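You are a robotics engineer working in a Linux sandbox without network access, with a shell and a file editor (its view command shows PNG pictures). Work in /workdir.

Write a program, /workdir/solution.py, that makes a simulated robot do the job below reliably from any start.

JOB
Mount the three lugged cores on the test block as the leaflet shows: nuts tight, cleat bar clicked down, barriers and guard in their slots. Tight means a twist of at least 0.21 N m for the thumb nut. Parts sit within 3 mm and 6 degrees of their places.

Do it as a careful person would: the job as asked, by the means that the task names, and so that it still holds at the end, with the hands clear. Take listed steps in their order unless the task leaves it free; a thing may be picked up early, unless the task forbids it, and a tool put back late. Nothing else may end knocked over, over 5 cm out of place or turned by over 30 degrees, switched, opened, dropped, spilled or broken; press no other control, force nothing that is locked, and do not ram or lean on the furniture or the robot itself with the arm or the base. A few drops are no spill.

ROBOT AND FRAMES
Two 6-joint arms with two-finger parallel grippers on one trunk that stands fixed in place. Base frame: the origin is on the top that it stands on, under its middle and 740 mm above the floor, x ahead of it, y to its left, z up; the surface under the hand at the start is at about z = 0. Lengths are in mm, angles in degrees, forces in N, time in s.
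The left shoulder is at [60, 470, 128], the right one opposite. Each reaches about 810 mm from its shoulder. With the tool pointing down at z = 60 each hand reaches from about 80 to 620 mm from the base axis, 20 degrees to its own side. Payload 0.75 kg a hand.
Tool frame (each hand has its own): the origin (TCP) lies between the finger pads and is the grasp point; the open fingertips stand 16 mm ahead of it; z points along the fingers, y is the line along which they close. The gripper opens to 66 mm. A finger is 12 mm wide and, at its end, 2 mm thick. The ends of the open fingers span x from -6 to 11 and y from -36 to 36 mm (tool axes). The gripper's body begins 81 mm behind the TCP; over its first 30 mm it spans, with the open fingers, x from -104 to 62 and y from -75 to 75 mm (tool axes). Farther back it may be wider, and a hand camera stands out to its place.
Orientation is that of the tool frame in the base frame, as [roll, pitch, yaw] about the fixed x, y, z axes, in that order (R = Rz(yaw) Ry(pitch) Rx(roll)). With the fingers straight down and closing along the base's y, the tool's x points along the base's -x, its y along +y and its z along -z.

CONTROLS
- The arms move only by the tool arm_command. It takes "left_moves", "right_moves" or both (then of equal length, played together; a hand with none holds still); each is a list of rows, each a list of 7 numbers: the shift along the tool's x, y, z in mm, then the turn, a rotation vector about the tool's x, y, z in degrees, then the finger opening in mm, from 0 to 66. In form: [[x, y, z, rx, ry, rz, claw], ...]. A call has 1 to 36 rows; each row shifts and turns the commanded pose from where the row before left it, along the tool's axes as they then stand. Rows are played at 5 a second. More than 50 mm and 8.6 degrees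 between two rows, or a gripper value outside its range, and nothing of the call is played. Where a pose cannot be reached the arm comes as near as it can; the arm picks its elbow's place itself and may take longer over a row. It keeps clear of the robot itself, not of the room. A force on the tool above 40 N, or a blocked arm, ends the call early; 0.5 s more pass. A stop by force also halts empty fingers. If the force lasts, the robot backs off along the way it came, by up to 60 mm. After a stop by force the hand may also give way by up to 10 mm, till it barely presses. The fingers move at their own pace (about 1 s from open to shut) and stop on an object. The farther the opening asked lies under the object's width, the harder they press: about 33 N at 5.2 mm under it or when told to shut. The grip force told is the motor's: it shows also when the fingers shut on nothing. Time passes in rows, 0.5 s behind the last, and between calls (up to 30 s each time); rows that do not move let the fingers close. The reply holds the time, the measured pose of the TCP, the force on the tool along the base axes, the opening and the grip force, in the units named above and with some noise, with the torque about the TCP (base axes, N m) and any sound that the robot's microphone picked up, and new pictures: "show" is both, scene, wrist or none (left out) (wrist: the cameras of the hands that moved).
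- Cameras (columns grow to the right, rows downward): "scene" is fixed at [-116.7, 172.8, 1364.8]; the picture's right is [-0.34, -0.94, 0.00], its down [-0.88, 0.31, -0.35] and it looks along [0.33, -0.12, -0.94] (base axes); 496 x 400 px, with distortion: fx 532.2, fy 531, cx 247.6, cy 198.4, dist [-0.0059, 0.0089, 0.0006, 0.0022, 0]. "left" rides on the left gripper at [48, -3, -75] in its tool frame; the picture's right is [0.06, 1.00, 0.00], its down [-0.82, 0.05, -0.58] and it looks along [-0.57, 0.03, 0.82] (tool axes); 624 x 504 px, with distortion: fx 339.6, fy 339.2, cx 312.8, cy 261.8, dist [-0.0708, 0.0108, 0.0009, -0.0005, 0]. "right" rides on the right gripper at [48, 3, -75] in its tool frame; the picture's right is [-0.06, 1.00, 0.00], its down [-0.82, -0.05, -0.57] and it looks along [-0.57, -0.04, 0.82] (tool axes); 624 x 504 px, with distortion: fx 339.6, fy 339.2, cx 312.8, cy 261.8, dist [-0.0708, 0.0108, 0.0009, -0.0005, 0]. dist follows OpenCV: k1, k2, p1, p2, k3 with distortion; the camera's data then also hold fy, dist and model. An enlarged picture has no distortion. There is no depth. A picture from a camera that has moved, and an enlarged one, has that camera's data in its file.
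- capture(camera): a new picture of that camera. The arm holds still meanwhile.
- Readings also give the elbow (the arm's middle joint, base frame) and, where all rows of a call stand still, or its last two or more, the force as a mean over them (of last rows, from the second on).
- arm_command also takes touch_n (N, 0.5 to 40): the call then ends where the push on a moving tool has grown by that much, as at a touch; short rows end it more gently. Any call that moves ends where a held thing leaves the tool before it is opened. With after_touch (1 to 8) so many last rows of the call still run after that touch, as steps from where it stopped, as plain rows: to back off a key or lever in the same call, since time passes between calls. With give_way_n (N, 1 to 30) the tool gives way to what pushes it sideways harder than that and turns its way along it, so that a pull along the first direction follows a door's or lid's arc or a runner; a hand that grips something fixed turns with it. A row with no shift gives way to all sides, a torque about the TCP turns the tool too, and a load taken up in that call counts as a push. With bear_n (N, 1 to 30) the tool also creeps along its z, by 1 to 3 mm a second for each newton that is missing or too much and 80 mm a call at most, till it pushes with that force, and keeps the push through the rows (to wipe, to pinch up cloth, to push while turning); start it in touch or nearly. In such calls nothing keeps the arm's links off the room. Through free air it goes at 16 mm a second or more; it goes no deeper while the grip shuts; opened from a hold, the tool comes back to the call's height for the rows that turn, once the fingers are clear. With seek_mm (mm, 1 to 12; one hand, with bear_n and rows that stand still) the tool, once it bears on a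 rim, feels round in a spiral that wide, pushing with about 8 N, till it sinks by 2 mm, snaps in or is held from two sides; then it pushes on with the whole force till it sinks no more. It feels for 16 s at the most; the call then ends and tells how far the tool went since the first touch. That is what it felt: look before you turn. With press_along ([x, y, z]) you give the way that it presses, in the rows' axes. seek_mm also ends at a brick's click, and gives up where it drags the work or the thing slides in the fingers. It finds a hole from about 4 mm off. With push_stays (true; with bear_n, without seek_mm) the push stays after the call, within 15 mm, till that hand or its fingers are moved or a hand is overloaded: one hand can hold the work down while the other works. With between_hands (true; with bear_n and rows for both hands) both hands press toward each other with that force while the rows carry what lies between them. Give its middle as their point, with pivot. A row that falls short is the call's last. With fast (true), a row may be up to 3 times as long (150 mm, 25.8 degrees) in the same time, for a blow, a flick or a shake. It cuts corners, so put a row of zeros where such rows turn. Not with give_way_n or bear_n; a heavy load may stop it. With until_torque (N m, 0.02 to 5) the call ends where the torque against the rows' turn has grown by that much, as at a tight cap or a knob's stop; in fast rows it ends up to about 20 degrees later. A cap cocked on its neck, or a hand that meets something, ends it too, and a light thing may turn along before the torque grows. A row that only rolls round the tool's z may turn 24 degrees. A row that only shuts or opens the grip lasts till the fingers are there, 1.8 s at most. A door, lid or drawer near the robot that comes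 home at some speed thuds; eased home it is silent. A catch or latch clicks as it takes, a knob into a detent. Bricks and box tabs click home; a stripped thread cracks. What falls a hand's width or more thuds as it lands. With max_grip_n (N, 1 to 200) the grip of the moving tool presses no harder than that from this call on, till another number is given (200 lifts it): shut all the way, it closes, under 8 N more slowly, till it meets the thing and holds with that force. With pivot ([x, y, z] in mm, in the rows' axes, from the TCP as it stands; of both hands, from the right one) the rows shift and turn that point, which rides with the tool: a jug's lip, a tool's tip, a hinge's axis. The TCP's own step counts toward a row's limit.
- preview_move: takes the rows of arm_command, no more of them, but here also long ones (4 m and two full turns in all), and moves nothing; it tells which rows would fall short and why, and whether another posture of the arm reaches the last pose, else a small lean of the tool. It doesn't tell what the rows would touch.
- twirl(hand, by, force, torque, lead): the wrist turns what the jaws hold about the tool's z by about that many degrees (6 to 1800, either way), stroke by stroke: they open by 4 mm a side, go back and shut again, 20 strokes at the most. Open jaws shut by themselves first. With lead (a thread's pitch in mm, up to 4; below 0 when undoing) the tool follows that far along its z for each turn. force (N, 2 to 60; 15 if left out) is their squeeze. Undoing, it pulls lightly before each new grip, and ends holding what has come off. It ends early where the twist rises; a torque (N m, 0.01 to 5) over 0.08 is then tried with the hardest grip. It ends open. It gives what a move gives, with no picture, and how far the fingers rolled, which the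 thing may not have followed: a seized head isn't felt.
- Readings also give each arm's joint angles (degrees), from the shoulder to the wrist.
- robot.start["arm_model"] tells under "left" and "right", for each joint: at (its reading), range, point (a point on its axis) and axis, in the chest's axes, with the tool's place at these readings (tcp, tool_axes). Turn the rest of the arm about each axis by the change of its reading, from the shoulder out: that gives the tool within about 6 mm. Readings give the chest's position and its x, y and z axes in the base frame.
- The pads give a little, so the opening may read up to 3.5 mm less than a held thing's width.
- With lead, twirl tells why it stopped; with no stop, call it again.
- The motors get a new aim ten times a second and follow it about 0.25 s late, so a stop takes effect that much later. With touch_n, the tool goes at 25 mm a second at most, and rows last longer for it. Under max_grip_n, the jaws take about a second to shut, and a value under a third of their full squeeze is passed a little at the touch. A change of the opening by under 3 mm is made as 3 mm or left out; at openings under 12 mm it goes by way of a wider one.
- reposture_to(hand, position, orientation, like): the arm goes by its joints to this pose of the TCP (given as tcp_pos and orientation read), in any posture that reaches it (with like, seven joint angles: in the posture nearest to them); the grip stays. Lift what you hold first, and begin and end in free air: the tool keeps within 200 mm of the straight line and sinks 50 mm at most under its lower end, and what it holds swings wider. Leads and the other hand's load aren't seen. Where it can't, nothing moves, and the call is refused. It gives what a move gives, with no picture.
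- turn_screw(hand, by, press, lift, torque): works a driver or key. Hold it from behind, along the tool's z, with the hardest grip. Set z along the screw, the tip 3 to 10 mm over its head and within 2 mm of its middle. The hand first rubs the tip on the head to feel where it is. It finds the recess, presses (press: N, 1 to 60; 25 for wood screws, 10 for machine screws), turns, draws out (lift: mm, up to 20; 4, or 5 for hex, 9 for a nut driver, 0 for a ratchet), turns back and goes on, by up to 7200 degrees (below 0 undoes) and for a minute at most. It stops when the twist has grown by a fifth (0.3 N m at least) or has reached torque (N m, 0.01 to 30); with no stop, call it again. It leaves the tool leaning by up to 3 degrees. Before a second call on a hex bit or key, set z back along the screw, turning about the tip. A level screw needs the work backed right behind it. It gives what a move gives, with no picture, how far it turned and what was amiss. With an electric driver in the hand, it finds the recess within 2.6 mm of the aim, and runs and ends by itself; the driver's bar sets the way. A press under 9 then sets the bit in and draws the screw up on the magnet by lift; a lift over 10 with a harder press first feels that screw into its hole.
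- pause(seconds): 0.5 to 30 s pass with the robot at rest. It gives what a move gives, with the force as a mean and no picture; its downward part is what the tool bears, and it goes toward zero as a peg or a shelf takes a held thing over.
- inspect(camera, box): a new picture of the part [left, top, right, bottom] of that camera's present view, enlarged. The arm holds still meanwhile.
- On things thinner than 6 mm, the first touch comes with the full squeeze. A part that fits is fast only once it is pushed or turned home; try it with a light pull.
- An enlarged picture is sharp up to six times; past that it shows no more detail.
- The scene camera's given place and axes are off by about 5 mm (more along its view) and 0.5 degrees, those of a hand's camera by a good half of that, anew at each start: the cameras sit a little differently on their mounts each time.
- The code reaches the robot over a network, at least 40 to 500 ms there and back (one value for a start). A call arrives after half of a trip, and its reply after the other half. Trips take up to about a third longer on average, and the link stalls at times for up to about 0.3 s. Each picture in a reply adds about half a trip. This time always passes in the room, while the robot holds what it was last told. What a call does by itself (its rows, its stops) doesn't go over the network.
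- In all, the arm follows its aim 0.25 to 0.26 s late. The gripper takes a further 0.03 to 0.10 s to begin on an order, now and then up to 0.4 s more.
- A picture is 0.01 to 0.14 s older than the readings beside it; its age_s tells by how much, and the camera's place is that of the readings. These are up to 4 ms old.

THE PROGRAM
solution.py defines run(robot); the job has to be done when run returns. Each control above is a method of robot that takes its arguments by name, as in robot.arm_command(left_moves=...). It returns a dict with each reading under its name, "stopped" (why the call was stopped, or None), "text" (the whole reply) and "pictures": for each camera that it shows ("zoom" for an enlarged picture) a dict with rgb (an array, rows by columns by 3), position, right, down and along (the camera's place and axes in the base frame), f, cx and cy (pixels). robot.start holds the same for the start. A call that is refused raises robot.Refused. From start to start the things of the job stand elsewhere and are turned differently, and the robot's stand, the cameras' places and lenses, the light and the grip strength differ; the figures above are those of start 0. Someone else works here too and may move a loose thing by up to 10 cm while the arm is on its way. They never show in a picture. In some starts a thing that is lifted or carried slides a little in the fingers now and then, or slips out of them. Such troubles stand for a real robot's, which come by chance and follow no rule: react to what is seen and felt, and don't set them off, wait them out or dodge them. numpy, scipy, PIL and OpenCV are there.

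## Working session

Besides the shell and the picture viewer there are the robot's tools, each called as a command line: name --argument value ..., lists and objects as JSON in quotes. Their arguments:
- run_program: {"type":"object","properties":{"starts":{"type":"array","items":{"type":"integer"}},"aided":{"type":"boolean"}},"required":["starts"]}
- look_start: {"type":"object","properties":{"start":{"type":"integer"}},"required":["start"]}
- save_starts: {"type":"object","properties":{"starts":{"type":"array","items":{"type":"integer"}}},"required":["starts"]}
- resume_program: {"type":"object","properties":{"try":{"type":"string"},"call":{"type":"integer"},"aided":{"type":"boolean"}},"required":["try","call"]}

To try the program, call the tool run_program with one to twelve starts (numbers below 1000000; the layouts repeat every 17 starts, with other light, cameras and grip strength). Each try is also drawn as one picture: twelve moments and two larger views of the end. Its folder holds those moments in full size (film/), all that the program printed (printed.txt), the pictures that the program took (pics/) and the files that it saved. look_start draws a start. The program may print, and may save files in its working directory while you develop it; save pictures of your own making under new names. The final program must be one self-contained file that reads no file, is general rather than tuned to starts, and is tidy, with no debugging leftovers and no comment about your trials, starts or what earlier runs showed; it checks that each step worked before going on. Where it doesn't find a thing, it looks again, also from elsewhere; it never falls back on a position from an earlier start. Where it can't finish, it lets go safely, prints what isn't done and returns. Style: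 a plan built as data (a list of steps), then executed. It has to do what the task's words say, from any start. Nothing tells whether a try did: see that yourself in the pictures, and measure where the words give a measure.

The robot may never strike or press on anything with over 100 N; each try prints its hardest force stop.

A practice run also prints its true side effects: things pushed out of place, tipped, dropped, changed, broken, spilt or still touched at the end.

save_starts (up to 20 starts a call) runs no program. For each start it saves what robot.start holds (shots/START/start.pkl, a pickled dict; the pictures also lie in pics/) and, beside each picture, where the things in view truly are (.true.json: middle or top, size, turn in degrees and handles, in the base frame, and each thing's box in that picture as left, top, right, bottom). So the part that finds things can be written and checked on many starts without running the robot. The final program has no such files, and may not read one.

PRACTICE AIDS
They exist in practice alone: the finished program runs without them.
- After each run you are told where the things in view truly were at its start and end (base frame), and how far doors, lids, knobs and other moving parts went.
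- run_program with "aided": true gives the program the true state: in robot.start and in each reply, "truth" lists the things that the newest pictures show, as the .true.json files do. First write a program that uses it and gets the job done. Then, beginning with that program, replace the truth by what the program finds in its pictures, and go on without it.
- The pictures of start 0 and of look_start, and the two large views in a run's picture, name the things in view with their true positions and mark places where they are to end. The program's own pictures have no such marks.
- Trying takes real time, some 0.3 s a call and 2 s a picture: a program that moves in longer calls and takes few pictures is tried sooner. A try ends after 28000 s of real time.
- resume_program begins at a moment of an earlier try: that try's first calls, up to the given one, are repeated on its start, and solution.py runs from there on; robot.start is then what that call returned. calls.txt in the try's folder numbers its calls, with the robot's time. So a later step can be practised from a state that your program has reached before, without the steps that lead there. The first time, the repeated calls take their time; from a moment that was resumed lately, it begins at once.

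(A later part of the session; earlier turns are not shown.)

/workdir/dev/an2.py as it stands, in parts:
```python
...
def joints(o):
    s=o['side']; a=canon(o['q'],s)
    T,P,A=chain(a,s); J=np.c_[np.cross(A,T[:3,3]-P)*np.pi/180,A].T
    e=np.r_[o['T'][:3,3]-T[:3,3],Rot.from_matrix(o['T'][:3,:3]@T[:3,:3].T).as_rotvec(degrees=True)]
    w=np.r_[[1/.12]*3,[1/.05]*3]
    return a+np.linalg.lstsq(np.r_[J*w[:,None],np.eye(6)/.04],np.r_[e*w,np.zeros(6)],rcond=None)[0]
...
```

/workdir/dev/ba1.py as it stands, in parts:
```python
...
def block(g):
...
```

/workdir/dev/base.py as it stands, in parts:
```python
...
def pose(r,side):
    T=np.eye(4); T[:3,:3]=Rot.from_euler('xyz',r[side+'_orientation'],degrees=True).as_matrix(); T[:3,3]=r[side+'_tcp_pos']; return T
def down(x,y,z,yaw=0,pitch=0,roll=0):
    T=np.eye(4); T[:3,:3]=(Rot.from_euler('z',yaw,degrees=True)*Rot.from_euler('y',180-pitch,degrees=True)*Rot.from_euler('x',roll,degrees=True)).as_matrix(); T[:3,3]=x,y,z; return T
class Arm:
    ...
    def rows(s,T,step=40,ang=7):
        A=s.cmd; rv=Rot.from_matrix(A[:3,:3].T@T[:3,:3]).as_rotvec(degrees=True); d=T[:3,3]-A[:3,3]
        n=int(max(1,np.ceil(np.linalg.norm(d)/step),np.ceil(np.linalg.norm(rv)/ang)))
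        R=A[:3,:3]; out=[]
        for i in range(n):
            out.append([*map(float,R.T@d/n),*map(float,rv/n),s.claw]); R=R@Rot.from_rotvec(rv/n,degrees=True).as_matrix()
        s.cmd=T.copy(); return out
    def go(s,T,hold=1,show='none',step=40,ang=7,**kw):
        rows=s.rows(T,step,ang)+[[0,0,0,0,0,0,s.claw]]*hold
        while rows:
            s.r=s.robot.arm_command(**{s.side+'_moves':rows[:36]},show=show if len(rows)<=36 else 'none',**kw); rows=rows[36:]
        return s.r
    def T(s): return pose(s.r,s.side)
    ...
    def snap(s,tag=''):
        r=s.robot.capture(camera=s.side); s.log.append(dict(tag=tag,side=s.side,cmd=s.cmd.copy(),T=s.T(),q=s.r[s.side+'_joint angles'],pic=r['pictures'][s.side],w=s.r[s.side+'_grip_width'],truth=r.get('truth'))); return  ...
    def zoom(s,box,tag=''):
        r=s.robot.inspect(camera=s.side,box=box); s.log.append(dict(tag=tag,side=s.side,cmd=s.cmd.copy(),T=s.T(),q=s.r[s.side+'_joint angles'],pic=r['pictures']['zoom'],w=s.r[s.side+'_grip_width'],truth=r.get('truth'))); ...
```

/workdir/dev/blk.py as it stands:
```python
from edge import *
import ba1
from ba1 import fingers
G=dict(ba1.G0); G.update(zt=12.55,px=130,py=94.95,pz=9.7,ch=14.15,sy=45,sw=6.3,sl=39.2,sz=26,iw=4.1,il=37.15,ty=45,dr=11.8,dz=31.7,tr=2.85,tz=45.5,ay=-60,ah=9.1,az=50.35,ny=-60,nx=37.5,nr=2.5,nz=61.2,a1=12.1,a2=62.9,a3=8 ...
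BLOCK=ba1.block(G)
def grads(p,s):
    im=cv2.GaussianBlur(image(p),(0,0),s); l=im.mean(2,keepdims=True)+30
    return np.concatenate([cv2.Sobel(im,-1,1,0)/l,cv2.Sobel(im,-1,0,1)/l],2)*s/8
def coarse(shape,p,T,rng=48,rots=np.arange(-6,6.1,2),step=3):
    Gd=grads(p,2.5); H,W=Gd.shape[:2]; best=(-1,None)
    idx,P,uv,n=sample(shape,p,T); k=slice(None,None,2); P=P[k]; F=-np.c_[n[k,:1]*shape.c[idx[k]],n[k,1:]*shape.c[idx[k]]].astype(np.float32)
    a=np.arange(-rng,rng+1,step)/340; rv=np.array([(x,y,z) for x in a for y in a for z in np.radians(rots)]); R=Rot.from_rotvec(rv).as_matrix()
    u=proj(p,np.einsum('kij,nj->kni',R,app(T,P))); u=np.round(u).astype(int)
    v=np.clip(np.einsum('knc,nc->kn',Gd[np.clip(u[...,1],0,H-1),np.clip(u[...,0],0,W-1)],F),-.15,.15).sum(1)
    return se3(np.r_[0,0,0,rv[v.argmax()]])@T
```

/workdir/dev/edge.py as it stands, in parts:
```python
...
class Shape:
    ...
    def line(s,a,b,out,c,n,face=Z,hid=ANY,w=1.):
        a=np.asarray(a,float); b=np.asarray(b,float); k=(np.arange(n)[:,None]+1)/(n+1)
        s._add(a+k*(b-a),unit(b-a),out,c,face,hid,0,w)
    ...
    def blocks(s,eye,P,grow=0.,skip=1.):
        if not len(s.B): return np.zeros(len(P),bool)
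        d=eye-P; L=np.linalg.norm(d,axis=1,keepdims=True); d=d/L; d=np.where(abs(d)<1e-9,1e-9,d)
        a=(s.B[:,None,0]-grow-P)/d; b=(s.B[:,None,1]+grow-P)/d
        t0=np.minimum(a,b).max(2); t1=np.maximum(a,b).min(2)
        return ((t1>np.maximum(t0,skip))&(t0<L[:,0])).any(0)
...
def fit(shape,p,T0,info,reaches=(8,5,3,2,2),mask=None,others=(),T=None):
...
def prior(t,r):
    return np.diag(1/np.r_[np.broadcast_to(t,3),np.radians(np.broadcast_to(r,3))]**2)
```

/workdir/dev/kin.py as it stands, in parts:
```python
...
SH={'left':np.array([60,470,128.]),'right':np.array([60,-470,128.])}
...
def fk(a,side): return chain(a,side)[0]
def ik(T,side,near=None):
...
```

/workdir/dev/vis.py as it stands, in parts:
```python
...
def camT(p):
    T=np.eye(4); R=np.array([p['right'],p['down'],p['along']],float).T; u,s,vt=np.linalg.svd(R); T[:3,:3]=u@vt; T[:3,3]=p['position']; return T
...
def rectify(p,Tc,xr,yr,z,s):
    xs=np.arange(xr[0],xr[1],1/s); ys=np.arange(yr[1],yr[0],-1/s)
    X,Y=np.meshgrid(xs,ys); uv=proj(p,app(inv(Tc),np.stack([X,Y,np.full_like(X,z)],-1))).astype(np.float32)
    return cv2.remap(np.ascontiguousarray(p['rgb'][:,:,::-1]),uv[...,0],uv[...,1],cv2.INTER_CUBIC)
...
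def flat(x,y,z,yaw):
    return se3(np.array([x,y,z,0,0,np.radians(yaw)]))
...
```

```bash
cd /workdir/dev; python3 -c "
from an2 import *
np.set_printoptions(precision=1)
for st,s in ((2,'right'),(4,'left'),(4,'right'),(19,'right')):
    B,out=pickle.load(open(f'cal{st}.pkl','rb'))
    O=[o for o in out if o['side']==s and o['tag']=='far']; last=np.eye(4); print(st,s)
    for i,o in enumerate(O):
        D=o['T']@inv(o['cmd']); d=vec(inv(last@o['cmd'])@o['T'])
        if np.linalg.norm(d[:3])>12 or np.linalg.norm(d[3:])>2.5: print(i,d,joints(O[i-1]),joints(o),o['T'][:3,3])
        last=D
"
```

```text
2 right
5 [-0.2 -1.1 13.6  1.1 -0.3 -0.9] [66.3 40.3 45.2 -1.  84.7 33.3] [64.6 31.2 44.5  7.6 89.7 89.5] [270.7  35.3 236.1]
6 [ -0.4   5.  -15.7  -1.1  -1.    0.4] [64.6 31.2 44.5  7.6 89.7 89.5] [58.2 39.2 47.7  7.2 83.  23.8] [339.5  27.9 144.6]
7 [-1.8 -2.1 16.  -0.2  1.   0.9] [58.2 39.2 47.7  7.2 83.  23.8] [ 76.6  25.1  63.1 -16.2  83.9  -5.1] [232.1  11.5 193.9]
13 [-5.9  1.1 11.5  1.2 -0.6  0.8] [ 54.9  29.   64.4  11.9  84.5 -63.1] [ 52.7  27.5  58.   22.1  83.3 121.7] [320.2  -4.7 208.2]
24 [  3.5 -10.7  -2.5  -0.7  -1.4  -4.1] [  47.    15.5   75.1   14.3   72.9 -100.4] [ 76.7  29.9  52.8 -16.7  96.1   4.9] [230.6   5.2 204.9]
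29 [ -2.7  -2.5 -12.9   0.6  -1.3   0.9] [48.7 29.8 55.4 27.  92.  88.5] [ 58.9  30.1  61.    8.6  87.9 -16.8] [296.  -21.8 154.8]
4 left
22 [ 0.4 -1.2 16.  -0.3  1.9  0.9] [-65.6  40.1  46.2  10.1  92.9  63.9] [-61.2  40.1  44.3   5.1  98.6  -3.7] [329.3  16.7 149.8]
27 [-44.3   6.2 -20.4  -2.6   8.4  19.7] [-68.7   6.2  85.1  -0.6  76.1 -72.7] [ -76.4   18.2   73.9   10.2   79.9 -106.3] [206.5  13.8 188.9]
29 [-2.1 -1.5 -9.4 -3.   1.6  5.3] [-63.5  22.3  55.    8.   86.9 133.7] [-62.   48.9  15.2   9.2 116.5 112.5] [334.6  13.6 214.1]
4 right
0 [-39.4 -39.3 -26.6   1.5   0.1  -3.9] [ 49.7   5.3 110.7  20.7  41.4 172.2] [65.4 19.2 75.7 -7.9 79.9 95.9] [281.2 -52.3 169.4]
2 [ -3.  -18.1  -7.    0.6  -0.4   3.6] [40.3 -2.  93.2 30.  82.8 73.3] [61.  18.4 76.  -0.1 77.1 27.8] [292.5 -50.5 173.3]
3 [-22.1  -9.4  23.8 -11.8  -9.8  73.8] [61.  18.4 76.  -0.1 77.1 27.8] [60.6 18.6 75.5 -1.  78.  24.3] [298.5 -54.4 174.2]
4 [  4.5 -21.7 -24.  -17.5   2.7  43.9] [60.6 18.6 75.5 -1.  78.  24.3] [60.6 18.6 75.4 -1.  78.  24.3] [298.7 -54.3 174.4]
5 [-30.9 -23.9  23.2   3.5  -6.3 -36. ] [60.6 18.6 75.4 -1.  78.  24.3] [ 62.2  -1.7  94.   -6.4  61.3 175.2] [282.3 -90.5 239.8]
8 [ 3.6 -5.3  5.9  0.7 -2.  -7.1] [68.1 18.9 66.8 -5.2 89.7 70.2] [ 52.7   3.   96.    7.3  59.2 174.7] [ 312.7 -102.2  193.6]
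14 [ -0.9 -11.6 -12.1  -0.    0.6  -0.2] [ 73.   -3.3 102.3 -14.5  54.2 121.2] [ 66.5  26.9  52.8  -1.4  94.5 155.6] [265.8  -9.7 223.3]
15 [  5.3 -17.8  27.2  -0.6  -3.5 -19.7] [ 66.5  26.9  52.8  -1.4  94.5 155.6] [ 64.4  23.5  59.7   2.8  88.8 175. ] [266.9 -14.9 217.1]
16 [-4.6 -7.7 -8.6  0.5 -1.7  1.9] [ 64.4  23.5  59.7   2.8  88.8 175. ] [ 54.4  -2.8 117.3  20.5  45.2 -13.2] [ 247.2 -123.3  127. ]
23 [ 15.7 -26.    2.3  -3.5  -1.5  34.9] [ 51.7  11.6  91.4  14.5  67.4 125.4] [55.1 30.5 60.4  3.6 89.7 33.1] [336.9 -51.7 152. ]
24 [-24.3   6.3  40.7   9.6  15.  -36.6] [55.1 30.5 60.4  3.6 89.7 33.1] [60.7 11.8 84.9  3.8 70.2 73.2] [276.  -60.2 180.7]
25 [-0.8  3.9 -3.9 -0.6 -2.6 10.4] [60.7 11.8 84.9  3.8 70.2 73.2] [ 62.3  22.5  66.8 -17.   97.9 -39.6] [ 317.9 -103.2  196.2]
19 right
6 [ 2.4 -0.  11.9  0.7  0.  -0.7] [61.6 46.2 35.1  4.9 94.3 35. ] [ 68.8  40.3  47.5  -8.6  87.1 102. ] [289.5  38.5 133.6]
11 [ -0.4   0.5 -13.   -0.8  -1.1   0.8] [65.5 28.7 48.   7.4 88.4 90.1] [58.6 36.1 52.9  6.9 80.6 24.3] [332.   21.4 145.5]
12 [-1.5 -4.  19.  -1.6  1.5  3.5] [58.6 36.1 52.9  6.9 80.6 24.3] [ 76.6  23.9  65.2 -15.2  83.6  -2. ] [226.9   5.4 191.9]
16 [-10.   -9.5  -6.7  -3.1   2.1  -8.3] [62.2 13.  80.7 11.9 69.1 25.2] [76.6 30.9 52.4 -9.2 90.3 82.2] [213.   33.3 194.1]
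21 [  5.3  -0.9 -15.8   1.1  -2.9  -7.3] [ 51.4  22.8  74.4  15.8  65.9 -89.9] [ 52.6  57.3  15.6  11.3 107.  -21.3] [376.5   6.4 132.4]
```

```bash
cd /workdir; cat >> dev/base.py <<'EOF'
class Rec:
    def __init__(s,robot): s._r=robot; s.start=robot.start; s.Refused=robot.Refused; s.calls=[]; s.note=None
    def __getattr__(s,k):
        def f(**kw):
            r=getattr(s._r,k)(**kw); s.calls.append((k,kw,{a:b for a,b in r.items() if a!='pictures'},s.note)); return r
        return f
EOF
cat > solution.py <<'EOF'
import sys,time; sys.path.insert(0,'/workdir/dev')
from base import *
from kin import *
def run(robot):
    robot=Rec(robot)
    L=Arm(robot,'left'); R=Arm(robot,'right')
    R.go(down(200,-400,260)); L.go(down(200,400,260))
    c=np.array([320.,42,20]); rng=np.random.default_rng(1)
    for A in (R,):
        n=0; sg=1 if A is L else -1
        while n<16:
            yaw=rng.uniform(-130,130)-sg*50; T=down(0,0,0,yaw,rng.uniform(-30,15),rng.uniform(-20,20))
            al=T[:3,:3]@np.array([-.35,0,.93]); T[:3,3]=c+np.r_[rng.uniform(-50,50,2),0]-al*rng.uniform(190,330)-T[:3,:3]@[48,0,-75]
            a=ik(T,A.side)
            if a is None or T[2,3]<135 or T[0,3]>380 or T[0,3]<150 or abs(a[5])>150 or a[4]>122 or a[2]<25 or a[1]>65: continue
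            a0=ik(A.cmd,A.side); k=int(abs(a-a0).max()/40)+1
            for j in range(1,k+1):
                Tm=fk(a0+(a-a0)*j/k,A.side); Tm[2,3]=max(Tm[2,3],135); robot.note=('big',A.side,Tm); A.go(Tm,hold=2*(j==k))
            n+=1
    robot.note=None
    R.go(down(260,-200,200))
    robot.note=None; L.go(down(330,60,140),hold=2); a=ik(L.cmd,'left')
    for d in [.1]*18+[-.1]*28+[.1]*22+[-.3]*8+[.3]*8+[0]*3:
        a=a+d*np.array([1,1,-1,1,1,1]); T=fk(a,'left'); robot.note=('stair','left',T); L.go(T,hold=0)
    pickle.dump(robot.calls,open('log.pkl','wb'))
EOF
```

```text
(no output)
```

run_program --starts '[19]'

```text
start 19: the program ran to its end; ended at 182 s after 129 calls; force stops 0; side effects: none; picture: runs/007_start19/film.png
truly, at the start (base frame, mm): lugged core middle [127.0, 154.0, 9.0], turned -88.0 degrees; lugged core middle [375.0, 256.0, 9.0], turned -90.0 degrees; lugged core middle [330.0, 444.0, 9.0], turned -110.0 degrees; phase barrier middle [346.0, -190.0, 42.0], turned -92.0 degrees; phase barrier middle [343.0, -250.0, 42.0], turned -92.0 degrees; terminal guard middle [588.0, 395.0, 47.0], turned -141.0 degrees; thumb nut middle [315.0, -120.0, 9.0], turned 155.0 degrees; thumb nut middle [302.0, -317.0, 9.0], turned -147.0 degrees; thumb nut middle [230.0, -318.0, 9.0], turned 112.0 degrees; cleat bar middle [444.0, -233.0, 12.0], turned 94.0 degrees; slotted plywood holder middle [345.0, -220.0, 13.0], turned -92.0 degrees; leaflet middle [670.0, 36.0, 133.0], turned -89.0 degrees
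truly, at the end (base frame, mm): lugged core middle [127.0, 154.0, 9.0], turned -88.0 degrees; lugged core middle [375.0, 256.0, 9.0], turned -90.0 degrees; lugged core middle [330.0, 444.0, 9.0], turned -110.0 degrees; phase barrier middle [346.0, -190.0, 42.0], turned -92.0 degrees; phase barrier middle [343.0, -250.0, 42.0], turned -92.0 degrees; terminal guard middle [588.0, 395.0, 47.0], turned -141.0 degrees; thumb nut middle [315.0, -120.0, 9.0], turned 155.0 degrees; thumb nut middle [302.0, -317.0, 9.0], turned -147.0 degrees; thumb nut middle [230.0, -318.0, 9.0], turned 112.0 degrees; cleat bar middle [444.0, -233.0, 12.0], turned 94.0 degrees; slotted plywood holder middle [345.0, -220.0, 13.0], turned -92.0 degrees; leaflet middle [670.0, 36.0, 133.0], turned -89.0 degrees
```

```bash
cd /workdir/dev; d=$(ls -d ../runs/* | tail -1); python3 -c "
from an2 import *; from base import pose
import matplotlib
" 2>&1 | tail -1; python3 -c "
from an2 import *; from base import pose
np.set_printoptions(precision=1)
C=pickle.load(open('$d/log.pkl','rb')); seen=set(); S=[]
for k,kw,r,n in C:
    ex=[x for x in r if not x.startswith(('left','right','chest','time','text','stopped'))]
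    if n and n[0]=='big':
        s=n[1]; a=joints(dict(side=s,q=r[s+'_joint angles'],T=pose(r,s))); print(len(kw[s+'_moves']),r['time_s'],pose(r,s)[:3,3]-n[2][:3,3],a-ik(n[2],s),a,r['stopped'] or '',[(x,r[x]) for x in ex] or '')
    if n and n[0]=='stair':
        s=n[1]; S.append(np.r_[ik(n[2],s),joints(dict(side=s,q=r[s+'_joint angles'],T=pose(r,s)))])
S=np.array(S); im=np.full((800,1200,3),255,np.uint8)
for j in range(6):
    ox,oy=j%3*400,j//3*400; m=S[:,j].mean(); f=lambda a,b:(int(ox+200+(a-m)*110),int(oy+200-(b-m)*110))
    cv2.line(im,f(m-1.7,m-1.7),f(m+1.7,m+1.7),(200,200,200))
    for i in range(1,len(S)):
        c=(255,0,0) if i<68 else (0,0,255); cv2.line(im,f(S[i-1,j],S[i-1,6+j]),f(S[i,j],S[i,6+j]),c); cv2.circle(im,f(S[i,j],S[i,6+j]),2,c,-1)
cv2.imwrite('../v/a.png',im)
"
```

```text
ModuleNotFoundError: No module named 'matplotlib'
5 6.5 [-2.2 -4.3 -4.1] [-0.5 -0.7  1.5  0.2 -0.6  0.3] [37.2 -8.9 97.5  8.1 86.1  8.9]  
8 8.9 [ 0.5 -2.1  0.5] [-0.1 -0.  -0.1 -0.2  0.5  0.7] [48.6 21.7 75.1 15.7 72.6 -8.7]  
4 10.6 [ 0.9 -0.5 -3.7] [-0.1  0.6 -0.3 -0.1  0.5 -0.6] [57.2 21.8 74.1  7.5 74.6 24.6]  
6 12.6 [ 1.6 -2.1 -9. ] [-0.2  0.8  0.3 -0.3  0.2 -0.4] [65.6 21.5 73.9 -1.1 76.3 59.4]  
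5 14.5 [-2.3 -1.2  0.7] [ 0.3 -0.3  0.3 -0.4  0.2  0.5] [64.5 24.3 68.7  1.  77.9 26.5]  
5 16.3 [-2.3 -1.1 -0.7] [ 0.3 -0.1  0.3 -0.5  0.2  0.6] [62.9 28.5 63.5  3.1 79.3 -7.3]  
5 18.1 [-1.6 -1.2 -0.8] [ 0.2 -0.2  0.4 -0.4  0.2  0.6] [ 61.2  32.4  58.3   5.3  80.8 -41.1]  
7 20.3 [-1.3 -0.7  0.5] [ 0.2 -0.1  0.  -0.4  0.3  0.5] [ 59.6  36.5  52.7   7.5  82.4 -75. ]  
8 22.2 [16.1 -0.9 -3. ] [-4.1 -1.7  1.5  7.  -3.9 -2.1] [ 76.8  37.4  50.6 -22.8  91.6 -62.5]  
6 24.4 [ 17.2   0.7 -20.8] [-4.4  2.7 -0.5  8.2 -1.8 -4.2] [ 59.3  32.2  63.8   4.8  72.3 -85.5]  
6 26.4 [ 19.    0.  -19.7] [-4.9  2.1  0.2  8.3 -2.6 -5.3] [ 61.6  28.8  67.4   2.2  73.4 -46.7]  
8 28.8 [ 19.1  -0.  -16.9] [-5.1  1.6  0.4  8.1 -2.9 -5.3] [64.1 25.5 70.5 -0.7 74.9 -6.8]  
7 31.1 [ 17.1  -0.2 -18.7] [-4.8  2.2  0.4  8.3 -2.  -5.7] [60.3 25.2 70.3  8.2 74.8 29.2]  
7 33.4 [ 18.   -1.7 -19.5] [-4.9  2.3  1.   8.5 -1.7 -6.1] [56.1 24.4 70.6 17.1 74.2 65.2]  
9 36.0 [ 19.8  -3.7 -20.5] [-5.1  2.9  1.   8.9 -0.7 -6.4] [ 51.9  23.9  70.3  26.2  74.2 101.3]  
6 38.0 [ 19.1  -6.3 -12.7] [-5.1  1.7  1.2  8.7 -0.9 -4.7] [51.9 28.1 64.9 22.7 77.2 68.6]  
6 40.1 [ 17.8  -4.5 -14.4] [-4.7  2.   0.6  8.1 -1.1 -4.1] [52.3 33.8 58.6 19.  80.2 34.9]  
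8 42.5 [ 16.1  -2.6 -15.5] [-4.3  2.3 -0.2  8.  -1.  -3.4] [52.6 39.4 52.2 15.7 83.5  1.2]  
5 44.4 [ 17.1  -1.6 -28.1] [-4.4  3.   1.2  8.1 -2.1 -4.3] [52.5 39.4 47.6 17.5 87.5 29.6]  
5 46.5 [ 20.3  -5.4 -26.7] [-4.9  2.3  2.4  8.2 -2.  -3.6] [51.9 38.  42.8 19.2 92.7 59.6]  
6 48.5 [ 25.8  -6.4 -27. ] [-5.6  2.   3.2  8.4 -2.4 -3.7] [51.2 37.  37.6 21.1 97.4 88.8]  
6 50.5 [ 30.9  -8.2 -24.6] [-6.4  1.6  3.3  8.5 -3.2 -3.3] [52.2 34.4 41.6 16.8 98.  51.6]  
6 52.5 [ 28.9  -7.8 -22.5] [-6.3  1.3  2.9  8.2 -3.1 -3.4] [54.2 32.  45.2 12.1 99.4 13.9]  
8 55.0 [ 28.7  -7.7 -22.5] [-6.5  1.   3.1  8.1 -3.6 -3.8] [ 55.8  29.5  49.3   7.7 100.3 -24.2]  
5 56.9 [ 17.6  -5.  -10.9] [-4.7  0.2  3.   7.7 -2.8 -4.2] [54.6 36.3 45.6 17.3 94.6  5.5]  
7 59.2 [ 13.5  -2.2 -11. ] [-3.7  1.7  0.9  7.5 -1.1 -3.4] [52.6 45.5 39.8 27.2 89.8 36.3]  
6 61.2 [ 20.   -2.4 -22.7] [-4.5  3.3 -0.3  8.2 -0.9 -2.6] [54.2 43.2 43.2 20.2 85.9 -1.6]  
7 63.4 [ 21.2  -3.2 -23.4] [-4.9  2.5  0.6  8.5 -1.9 -3.1] [ 56.3  38.5  48.7  12.9  80.8 -40.7]  
7 65.8 [ 23.7  -4.6 -24.3] [-5.3  2.2  0.9  8.8 -2.4 -3.7] [ 58.3  34.3  53.5   5.6  76.2 -80. ]  
9 68.4 [ 25.   -5.3 -22.5] [-5.6  1.5  1.4  9.1 -3.3 -3.6] [  60.4   29.6   58.5   -1.7   71.3 -118.6]  
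6 70.4 [ 19.8  -2.4 -21.7] [-4.9  1.7  1.3  8.7 -3.1 -5.2] [ 59.4  26.4  65.2   3.5  69.2 -81.2]  
7 72.6 [ 18.7  -3.  -21.1] [-5.   2.1  1.1  8.9 -2.2 -5.9] [ 57.6  23.3  71.8   9.2  67.8 -42.9]  
7 75.1 [ 17.3  -2.5 -20.9] [-5.1  2.3  1.3  9.4 -2.1 -6.9] [55.9 20.  78.8 15.3 65.7 -4.9]  
9 77.7 [ 16.4  -1.3 -18.7] [-5.   2.7  0.9  9.4 -1.2 -7.5] [54.3 16.9 85.1 20.8 64.3 33.5]  
4 79.4 [ 15.5  -5.3 -13.3] [-5.   1.3  1.7  9.6 -1.7 -7. ] [54.7 21.7 79.2 17.6 64.7 63.3]  
6 81.4 [ 14.7  -3.6 -12.9] [-4.6  1.4  1.   9.4 -1.6 -5.9] [55.6 28.1 71.8 14.  65.6 93.8]  
7 83.6 [ 25.9  -7.6 -23.6] [-6.3  2.1  2.2 10.  -1.5 -6.9] [ 54.4  18.5  69.9  19.3  71.  123.3]  
5 85.4 [16.4 -0.9 -8.5] [-4.8  1.5  0.5 10.2 -1.6 -6.5] [ 54.9  21.3  80.2  18.5  59.2 101.7]  
```

View /workdir/v/a.png

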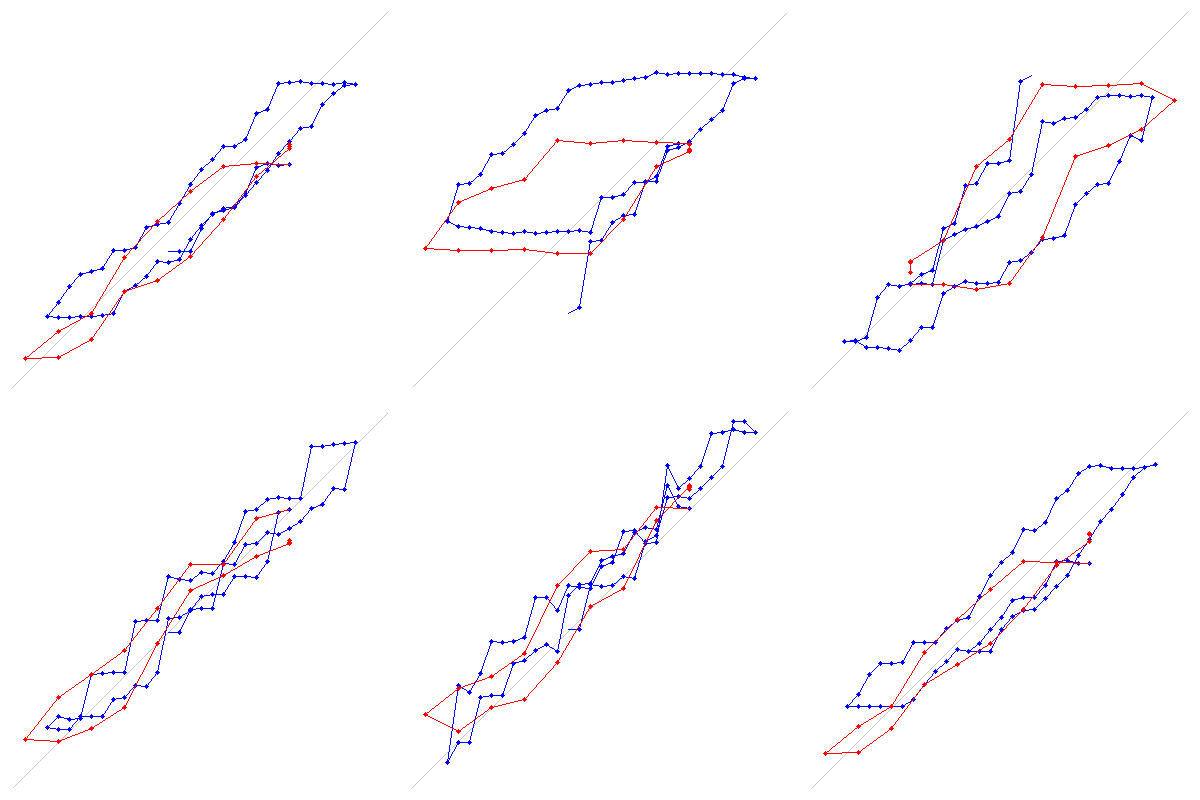

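```bash
cd /workdir/dev; d=$(ls -d ../runs/* | tail -1); python3 -c "
import pickle,collections
C=pickle.load(open('$d/log.pkl','rb'))
for k,kw,r,n in C:
    ex=[l for l in r['text'].split('\n') if not l.split(':')[0].startswith(('left_','right_','chest','time','left joints','right joints'))]
    if ex or r['time_s']==22.2: print(r['time_s'],ex,[x for x in r if not x.startswith(('left_','right_','chest','time','text','stopped'))], n[2][:3,3] if n else '')
print([r['text'] for k,kw,r,n in C if r['time_s']==22.2][0])
"
```

```text
22.2 ["right hand out of reach, approached as far as the arm can: row 5 (row 5: the arm would meet the robot's body; short by 3.0 mm and 2.0 degrees)"] ['right hand out of reach, approached as far as the arm can', "right joints allow a turn about the tool's z of"] [240.09502309  29.407905   159.42795795]
time_s: 22.2
left_tcp_pos: [196.4, 400.0, 260.3]
left_orientation: [-179.4, 0.3, 180.0]
left_ft_force: [1.5, -2.7, 1.1]
left_torque: [-0.03, -0.05, 0.1]
left_grip_width: 65.9
left_gripper_force: 0.1
left_joint angles: [26.7, -38.9, 0.0, 117.2, 0.4, 101.3, 26.7]
left_elbow: [-67.0, 533.9, 399.0]
right_tcp_pos: [256.2, 28.5, 156.4]
right_orientation: [-168.6, -19.8, -43.5]
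right_ft_force: [-3.0, -15.8, -4.2]
right_torque: [0.0, 0.07, 0.16]
right_grip_width: 65.9
right_gripper_force: 0.0
right_joint angles: [76.8, 37.4, 0.0, 50.6, -22.8, 91.6, -62.5]
right_elbow: [112.1, -246.9, 330.1]
right hand out of reach, approached as far as the arm can: row 5 (row 5: the arm would meet the robot's body; short by 3.0 mm and 2.0 degrees)
right joints allow a turn about the tool's z of: [230.0, -110.0]
chest position: [0.0, -0.1, 127.9]
chest axes: [[1.0, 0.0, 0.0], [0.0, 1.0, 0.0], [0.0, 0.0, 1.0]]
```

```bash
cd /workdir; cat > solution.py <<'EOF'
import sys,time; sys.path.insert(0,'/workdir/dev')
from base import *
from kin import *
def run(robot):
    robot=Rec(robot)
    L=Arm(robot,'left'); R=Arm(robot,'right')
    R.go(down(260,-380,260)); rng=np.random.default_rng(0)
    L.go(down(330,60,140),hold=2); a0=ik(L.cmd,'left')
    back=np.array([1,-2,-1.5,.8,.8,1.2])
    for mode,prof in enumerate(([1,1,0],[1,1,.5,.25,0],[1,1,.6,.35,.2,.1,.05,0],[1,-1,.8,-.65,.5,-.4,.3,-.2,.1,0])):
        for i in range(16):
            a=a0+rng.uniform(-.3,.3,6); rows=[]
            for k in prof: rows+=L.rows(fk(a+k*back*(1 if mode<3 else .7),'left'))
            robot.note=('rep',mode,a); robot.arm_command(left_moves=rows)
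    robot.note=None
    print(robot.preview_move(left_moves=[[100,0,0,0,0,0,66],[100,-100,0,0,0,0,66],[0,-400,0,0,0,0,66]]))
    print(robot.preview_move(left_moves=[[10,0,0,0,0,0,66]]))
    L.go(down(300,250,200),hold=1)
    for w in (66,50,36,29,22,18,10,4,0):
        L.claw=w; L.go(L.cmd,hold=5); L.snap('fing')
    pickle.dump((robot.calls,L.log),open('log.pkl','wb'))
EOF
```

```text
(no output)
```

run_program --starts '[19]' --aided true

```text
start 19: the program ran to its end; ended at 168 s after 87 calls; force stops 0; side effects: none; picture: runs/008_start19/film.png
truly, at the start (base frame, mm): lugged core middle [127.0, 154.0, 9.0], turned -88.0 degrees; lugged core middle [375.0, 256.0, 9.0], turned -90.0 degrees; lugged core middle [330.0, 444.0, 9.0], turned -110.0 degrees; phase barrier middle [346.0, -190.0, 42.0], turned -92.0 degrees; phase barrier middle [343.0, -250.0, 42.0], turned -92.0 degrees; terminal guard middle [588.0, 395.0, 47.0], turned -141.0 degrees; thumb nut middle [315.0, -120.0, 9.0], turned 155.0 degrees; thumb nut middle [302.0, -317.0, 9.0], turned -147.0 degrees; thumb nut middle [230.0, -318.0, 9.0], turned 112.0 degrees; cleat bar middle [444.0, -233.0, 12.0], turned 94.0 degrees; slotted plywood holder middle [345.0, -220.0, 13.0], turned -92.0 degrees; leaflet middle [670.0, 36.0, 133.0], turned -89.0 degrees
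truly, at the end (base frame, mm): lugged core middle [127.0, 154.0, 9.0], turned -88.0 degrees; lugged core middle [375.0, 256.0, 9.0], turned -90.0 degrees; lugged core middle [330.0, 444.0, 9.0], turned -110.0 degrees; phase barrier middle [346.0, -190.0, 42.0], turned -92.0 degrees; phase barrier middle [343.0, -250.0, 42.0], turned -92.0 degrees; terminal guard middle [588.0, 395.0, 47.0], turned -141.0 degrees; thumb nut middle [315.0, -120.0, 9.0], turned 155.0 degrees; thumb nut middle [302.0, -317.0, 9.0], turned -147.0 degrees; thumb nut middle [230.0, -318.0, 9.0], turned 112.0 degrees; cleat bar middle [444.0, -233.0, 12.0], turned 94.0 degrees; slotted plywood holder middle [345.0, -220.0, 13.0], turned -92.0 degrees; leaflet middle [670.0, 36.0, 133.0], turned -89.0 degrees
_z': [0.0, 18.0]}, {'name': 'thumb nut', 'centre': [302.0, -317.0, 9.0], 'size': [29.0, 29.0, 18.0], 'yaw': -147.0, 'tilt': 0, 'foot_top_z': [0.0, 18.0]}, {'name': 'thumb nut', 'centre': [230.0, -318.0, 9.0], 'size': [29.0, 29.0, 18.0], 'yaw': 112.0, 'tilt': 0, 'foot_top_z': [0.0, 18.0]}, {'name': 'cleat bar', 'centre': [444.0, -233.0, 12.0], 'size': [210.0, 22.0, 24.0], 'yaw': 94.0, 'tilt': 0, 'foot_top_z': [0.0, 24.0]}, {'name': 'slotted plywood holder', 'centre': [345.0, -220.0, 13.0], 'size': [120.0, 90.0, 26.0], 'yaw': -92.0, 'tilt': 0, 'foot_top_z': [0.0, 26.0]}, {'name': 'leaflet', 'centre': [670.0, 36.0, 133.0], 'size': [420.0, 193.0, 265.0], 'yaw': -89.0, 'tilt': 0, 'foot_top_z': [0.0, 265.0]}], 'pictures': {}}
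{'stopped': None, 'text': 'every row is in reach', 'every row is in reach': '', 'truth': [{'name': 'lugged core', 'centre': [127.0, 154.0, 9.0], 'size': [22.0, 150.0, 18.0], 'yaw': -88.0, 'tilt': 0, 'foot_top_z': [0.0, 18.0]}, {'name': 'lugged core', 'centre': [375.0, 256.0, 9.0], 'size': [22.0, 150.0, 18.0], 'yaw': -90.0, 'tilt': 0, 'foot_top_z': [0.0, 18.0]}, {'name': 'lugged core', 'centre': [330.0, 444.0, 9.0], 'size': [22.0, 150.0, 18.0], 'yaw': -110.0, 'tilt': 0, 'foot_top_z': [0.0, 18.0]}, {'name': 'phase barrier', 'centre': [346.0, -190.0, 42.0], 'size': [4.0, 70.0, 60.0], 'yaw': -92.0, 'tilt': 0, 'foot_top_z': [12.0, 72.0]}, {'name': 'phase barrier', 'centre': [343.0, -250.0, 42.0], 'size': [4.0, 70.0, 60.0], 'yaw': -92.0, 'tilt': 0, 'foot_top_z': [12.0, 72.0]}, {'name': 'terminal guard', 'centre': [588.0, 395.0, 47.0], 'size': [229.0, 70.0, 94.0], 'yaw': -141.0, 'tilt': 0, 'foot_top_z': [0.0, 94.0]}, {'name': 'thumb nut', 'centre': [315.0, -120.0, 9.0], 'size': [29.0, 29.0, 18.0], 'yaw': 155.0, 'tilt': 0, 'foot_top_z': [0.0, 18.0]}, {'name': 'thumb nut', 'centre': [302.0, -317.0, 9.0], 'size': [29.0, 29.0, 18.0], 'yaw': -147.0, 'tilt': 0, 'foot_top_z': [0.0, 18.0]}, {'name': 'thumb nut', 'centre': [230.0, -318.0, 9.0], 'size': [29.0, 29.0, 18.0], 'yaw': 112.0, 'tilt': 0, 'foot_top_z': [0.0, 18.0]}, {'name': 'cleat bar', 'centre': [444.0, -233.0, 12.0], 'size': [210.0, 22.0, 24.0], 'yaw': 94.0, 'tilt': 0, 'foot_top_z': [0.0, 24.0]}, {'name': 'slotted plywood holder', 'centre': [345.0, -220.0, 13.0], 'size': [120.0, 90.0, 26.0], 'yaw': -92.0, 'tilt': 0, 'foot_top_z': [0.0, 26.0]}, {'name': 'leaflet', 'centre': [670.0, 36.0, 133.0], 'size': [420.0, 193.0, 265.0], 'yaw': -89.0, 'tilt': 0, 'foot_top_z': [0.0, 265.0]}], 'pictures': {}}
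```

```bash
cd /workdir/dev; d=$(ls -d ../runs/* | tail -1); python3 -c "
from an2 import *; from base import pose
C,F=pickle.load(open('$d/log.pkl','rb')); s='left'
for m in range(4):
    E=np.array([np.r_[joints(dict(side=s,q=r[s+'_joint angles'],T=pose(r,s)))-n[2],pose(r,s)[:3,3]-fk(n[2],s)[:3,3]] for k,kw,r,n in C if n and n[1]==m])
    print(m,E.mean(0),E.std(0))
print([f['w'] for f in F])
ims=[cv2.resize(np.clip(f['pic']['rgb'][:,:,::-1]*1.0,0,255).astype(np.uint8),None,fx=.7,fy=.7,interpolation=cv2.INTER_AREA) for f in [F[i] for i in (0,3,4,5,7,8)]]
cv2.imwrite('../v/a.png',np.vstack([np.hstack(ims[:3]),np.hstack(ims[3:])]))
"; cp $d/log.pkl fing.pkl
```

```text
0 [ 0.24 -0.46 -0.35  0.39  0.11  0.16  3.31  1.21  5.77] [0.12 0.25 0.62 0.08 0.46 0.22 0.65 1.41 1.85]
1 [ 0.2  -0.42 -0.46  0.28  0.18  0.15  2.84  0.64  6.  ] [0.1  0.16 0.22 0.06 0.18 0.16 0.79 0.76 0.67]
2 [ 0.3  -0.56 -0.36  0.11  0.32  0.19  2.56  1.51  6.69] [0.09 0.17 0.2  0.13 0.14 0.17 0.58 0.63 0.91]
3 [ 0.02  0.15 -0.47  0.08  0.85 -0.05 -0.23  1.14  1.17] [0.12 0.16 0.2  0.07 0.17 0.12 0.99 0.67 1.65]
[65.9, 50.0, 35.9, 29.0, 22.1, 18.1, 10.1, 4.0, 0.0]
```

View /workdir/v/a.png

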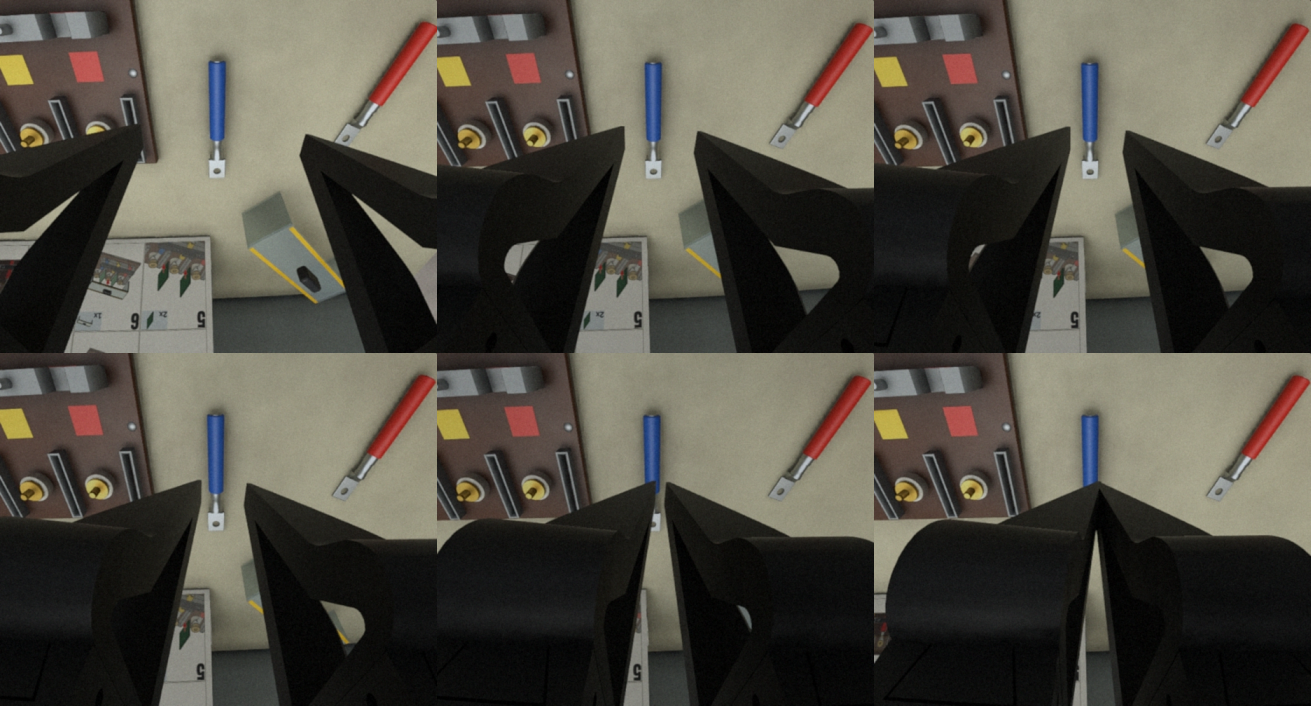

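```bash
cd /workdir
cd dev; cat > blocks.py <<'EOF'
from blk import *; from kin import *
out={}
for st in range(17):
    s=pickle.load(open(f'../shots/{st}/start.pkl','rb')); p=s['pictures']['scene']
    xr,yr=(50,520),(-350,400)
    top=rectify(p,camT(p),xr,yr,12,.5).astype(float); ref=np.percentile(top.reshape(-1,3),70,axis=0); b,g,rr=(top/ref).transpose(2,0,1)
    m=((rr>1.1*g)&(rr<.75)&(g<1.1*b)).astype(np.float32); sc=cv2.blur(m,(95,130),borderType=cv2.BORDER_CONSTANT); v,u=np.unravel_index(sc.argmax(),sc.shape); c=np.array([xr[0]+2*u,yr[1]-2*v,20.])
    best=None
    for dx in range(-24,25,8):
      for dy in range(-48,49,8):
        for yaw in np.array([-98,-90,-82])+180*(st==3):
            T,a,b,H,e=fit(BLOCK,p,inv(camT(p))@flat(c[0]+dx,c[1]+dy,0,yaw),prior((10,10,.5),(.1,.1,5)),(3,2))
            if best is None or a>best[0]: best=(a,T)
    B=camT(p)@best[1]; out[st]=B
    def d(P): P=app(B,P); return '/'.join(f'{np.hypot(*(P-SH[k])[:2]):.0f}' for k in SH)
    print(st,best[0],np.round(vec(B)[[0,1,5]]),'core',*[d([x,-20,0]) for x in (-75,0,75)],'stud',*[d([x,45,0]) for x in (-75,0,75)],'slot',*[d([x,45,0]) for x in (-37.5,37.5)],'bar',d([0,-60,0]),flush=True)
pickle.dump(out,open('blocks.pkl','wb'))
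EOF
python3 blocks.py
```

```text
0 442 [330.   8. -90.] core 461/607 525/540 593/474 stud 499/637 559/573 623/512 slot 529/604 591/542 bar 508/522
1 589 [277.  49. -90.] core 398/626 464/555 533/486 stud 434/649 496/581 561/515 slot 464/615 528/548 bar 449/543
2 450 [329.  50. -90.] core 425/645 488/577 554/510 stud 466/673 524/608 586/545 slot 495/640 555/576 bar 469/560
3 506 [187.  -7.  90.] core 571/415 499/486 428/558 stud 557/397 483/471 410/545 slot 520/434 447/508 bar 513/499
4 533 [313.   9. -90.] core 451/601 517/532 584/466 stud 488/629 549/564 613/501 slot 518/596 581/532 bar 500/516
5 581 [278. 154. -90.] core 312/727 373/655 438/584 stud 357/747 411/677 472/609 slot 383/712 441/643 bar 353/644
6 426 [324. -95. -90.] core 547/512 615/448 685/387 stud 580/546 644/486 711/430 slot 612/515 677/457 bar 600/427
7 535 [325. 104. -90.] core 381/694 441/624 504/555 stud 426/719 480/652 539/587 slot 452/685 509/619 bar 419/610
8 589 [335.   4. -90.] core 467/605 532/538 599/473 stud 506/635 566/572 629/511 slot 536/603 597/541 bar 514/520
9 571 [339.  14. -90.] core 461/616 524/549 590/484 stud 500/646 559/582 622/521 slot 529/614 590/551 bar 506/531
10 501 [ 241. -116.  -90.] core 536/458 608/389 680/322 stud 559/485 628/420 699/359 slot 594/452 663/388 bar 598/374
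11 503 [322. 100. -91.] core 382/689 442/619 506/551 stud 427/714 481/647 541/581 slot 453/680 511/614 bar 421/605
12 432 [325.  49. -90.] core 424/643 487/574 553/508 stud 464/671 522/605 585/543 slot 493/638 553/574 bar 468/558
13 472 [332.   5. -90.] core 465/605 530/537 597/473 stud 503/635 563/571 627/510 slot 533/602 595/540 bar 512/520
14 537 [318. 159. -89.] core 335/743 392/672 454/603 stud 383/767 434/699 491/632 slot 408/733 462/665 bar 369/659
15 558 [323.  -8. -90.] core 471/589 536/521 604/456 stud 507/618 569/555 633/494 slot 538/586 601/524 bar 520/504
16 531 [ 329. -109.  -90.] core 562/502 630/439 699/379 stud 594/537 658/479 725/425 slot 626/507 692/451 bar 615/417
```

```bash
cd /workdir
cat > solution.py <<'EOF'
import sys,time; sys.path.insert(0,'/workdir/dev')
from base import *
from kin import *
def run(robot):
    robot=Rec(robot)
    L=Arm(robot,'left'); R=Arm(robot,'right')
    R.go(down(260,-380,260)); L.go(down(260,380,260))
    def view(A,tag,c,yaw,pitch,dist,size,roll=0):
        T=down(0,0,0,yaw,pitch,roll); al=T[:3,:3]@np.array([-.28,0,.96]); T[:3,3]=np.array(c)-al*dist-T[:3,:3]@[48,0,-75]
        a=ik(T,A.side)
        if a is None or a[4]>124 or a[1]>68: print('no',tag,yaw,pitch); return
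        a0=ik(A.cmd,A.side); k=int(abs(a-a0).max()/40)+1
        for j in range(1,k+1):
            Tm=fk(a0+(a-a0)*j/k,A.side); Tm[2,3]=max(Tm[2,3],min(T[2,3],A.cmd[2,3]),130*(j<k)); A.go(Tm,hold=2*(j==k))
            if A.r['stopped'] or 'reach' in A.r['text']: print(tag,yaw,pitch,A.r['stopped'],'short')
        A.snap(tag); h=340*size/dist/2+15; A.zoom([int(max(0,312-h*1.24)),int(max(0,145-h)),int(min(624,312+h*1.24)),int(145+h)],tag)
    for yaw,pitch,d in ((0,-15,200),(-50,10,190),(-90,25,190),(-90,-15,180),(-140,10,190),(60,15,190)): view(L,'core',(395,256,9),yaw,pitch,d,80)
    for yaw,pitch,d in ((0,-15,300),(-30,-15,290),(20,15,270),(50,0,270),(-10,25,280)): view(L,'guard',(588,395,60),yaw,pitch,d,170)
    L.go(down(260,380,260))
    for yaw,pitch,d in ((0,-15,160),(90,25,170),(50,45,170),(140,10,160)): view(R,'nut',(230,-318,9),yaw,pitch,d,30)
    for yaw,pitch,d in ((0,-15,250),(0,25,240),(60,15,240),(90,30,240),(130,0,240)): view(R,'holder',(345,-220,35),yaw,pitch,d,130)
    for yaw,pitch,d in ((0,-15,220),(0,15,250),(60,0,230),(90,-10,220),(90,20,240)): view(R,'bar',(444,-233,12),yaw,pitch,d,100)
    pickle.dump((robot.calls,L.log+R.log),open('log.pkl','wb'))
EOF
```

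```text
(no output)
```

run_program --starts '[2]' --aided true

```text
start 2: the program ran to its end; ended at 105 s after 95 calls; force stops 0; side effects: none; picture: runs/009_start2/film.png
truly, at the start (base frame, mm): lugged core middle [127.0, 154.0, 9.0], turned -88.0 degrees; lugged core middle [375.0, 256.0, 9.0], turned -90.0 degrees; lugged core middle [330.0, 444.0, 9.0], turned -110.0 degrees; phase barrier middle [346.0, -190.0, 42.0], turned -92.0 degrees; phase barrier middle [343.0, -250.0, 42.0], turned -92.0 degrees; terminal guard middle [588.0, 395.0, 47.0], turned -141.0 degrees; thumb nut middle [315.0, -120.0, 9.0], turned 155.0 degrees; thumb nut middle [302.0, -317.0, 9.0], turned -147.0 degrees; thumb nut middle [230.0, -318.0, 9.0], turned 112.0 degrees; cleat bar middle [444.0, -233.0, 12.0], turned 94.0 degrees; slotted plywood holder middle [345.0, -220.0, 13.0], turned -92.0 degrees; leaflet middle [670.0, 36.0, 133.0], turned -89.0 degrees
truly, at the end (base frame, mm): lugged core middle [127.0, 154.0, 9.0], turned -88.0 degrees; lugged core middle [375.0, 256.0, 9.0], turned -90.0 degrees; lugged core middle [330.0, 444.0, 9.0], turned -110.0 degrees; phase barrier middle [346.0, -190.0, 42.0], turned -92.0 degrees; phase barrier middle [343.0, -250.0, 42.0], turned -92.0 degrees; terminal guard middle [588.0, 395.0, 47.0], turned -141.0 degrees; thumb nut middle [315.0, -120.0, 9.0], turned 155.0 degrees; thumb nut middle [302.0, -317.0, 9.0], turned -147.0 degrees; thumb nut middle [230.0, -318.0, 9.0], turned 112.0 degrees; cleat bar middle [444.0, -233.0, 12.0], turned 94.0 degrees; slotted plywood holder middle [345.0, -220.0, 13.0], turned -92.0 degrees; leaflet middle [670.0, 36.0, 133.0], turned -89.0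 degrees
no guard 0 -15
no guard -30 -15
no guard 50 0
```

```bash
cd /workdir/dev; d=$(ls -d ../runs/* | tail -1); cp $d/log.pkl parts.pkl; python3 -c "
from vis import *
C,F=pickle.load(open('parts.pkl','rb'))
print([(i,f['tag']) for i,f in enumerate(F)][::2])
Z=F[1::2]
def pick(t,ks): z=[f for f in Z if f['tag']==t]; return [z[k] for k in ks]
sel=pick('core',(0,2,3))+pick('nut',(0,2))+pick('guard',(0,2))+pick('holder',(0,3))+pick('bar',(0,1,4))
ims=[cv2.resize(f['pic']['rgb'][:,:,::-1],(420,340),interpolation=cv2.INTER_AREA) for f in sel]
cv2.imwrite('../v/a.png',np.vstack([np.hstack(ims[i:i+4]) for i in (0,4,8)]))
"
```

```text
[(0, 'core'), (2, 'core'), (4, 'core'), (6, 'core'), (8, 'core'), (10, 'core'), (12, 'guard'), (14, 'guard'), (16, 'nut'), (18, 'nut'), (20, 'nut'), (22, 'nut'), (24, 'holder'), (26, 'holder'), (28, 'holder'), (30, 'holder'), (32, 'holder'), (34, 'bar'), (36, 'bar'), (38, 'bar'), (40, 'bar'), (42, 'bar')]Traceback (most recent call last):
  File "<string>", line 7, in <module>
    sel=pick('core',(0,2,3))+pick('nut',(0,2))+pick('guard',(0,2))+pick('holder',(0,3))+pick('bar',(0,1,4))
                                               ~~~~^^^^^^^^^^^^^^^
  File "<string>", line 6, in pick
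    def pick(t,ks): z=[f for f in Z if f['tag']==t]; return [z[k] for k in ks]
                                                             ~^^^
IndexError: list index out of range
```

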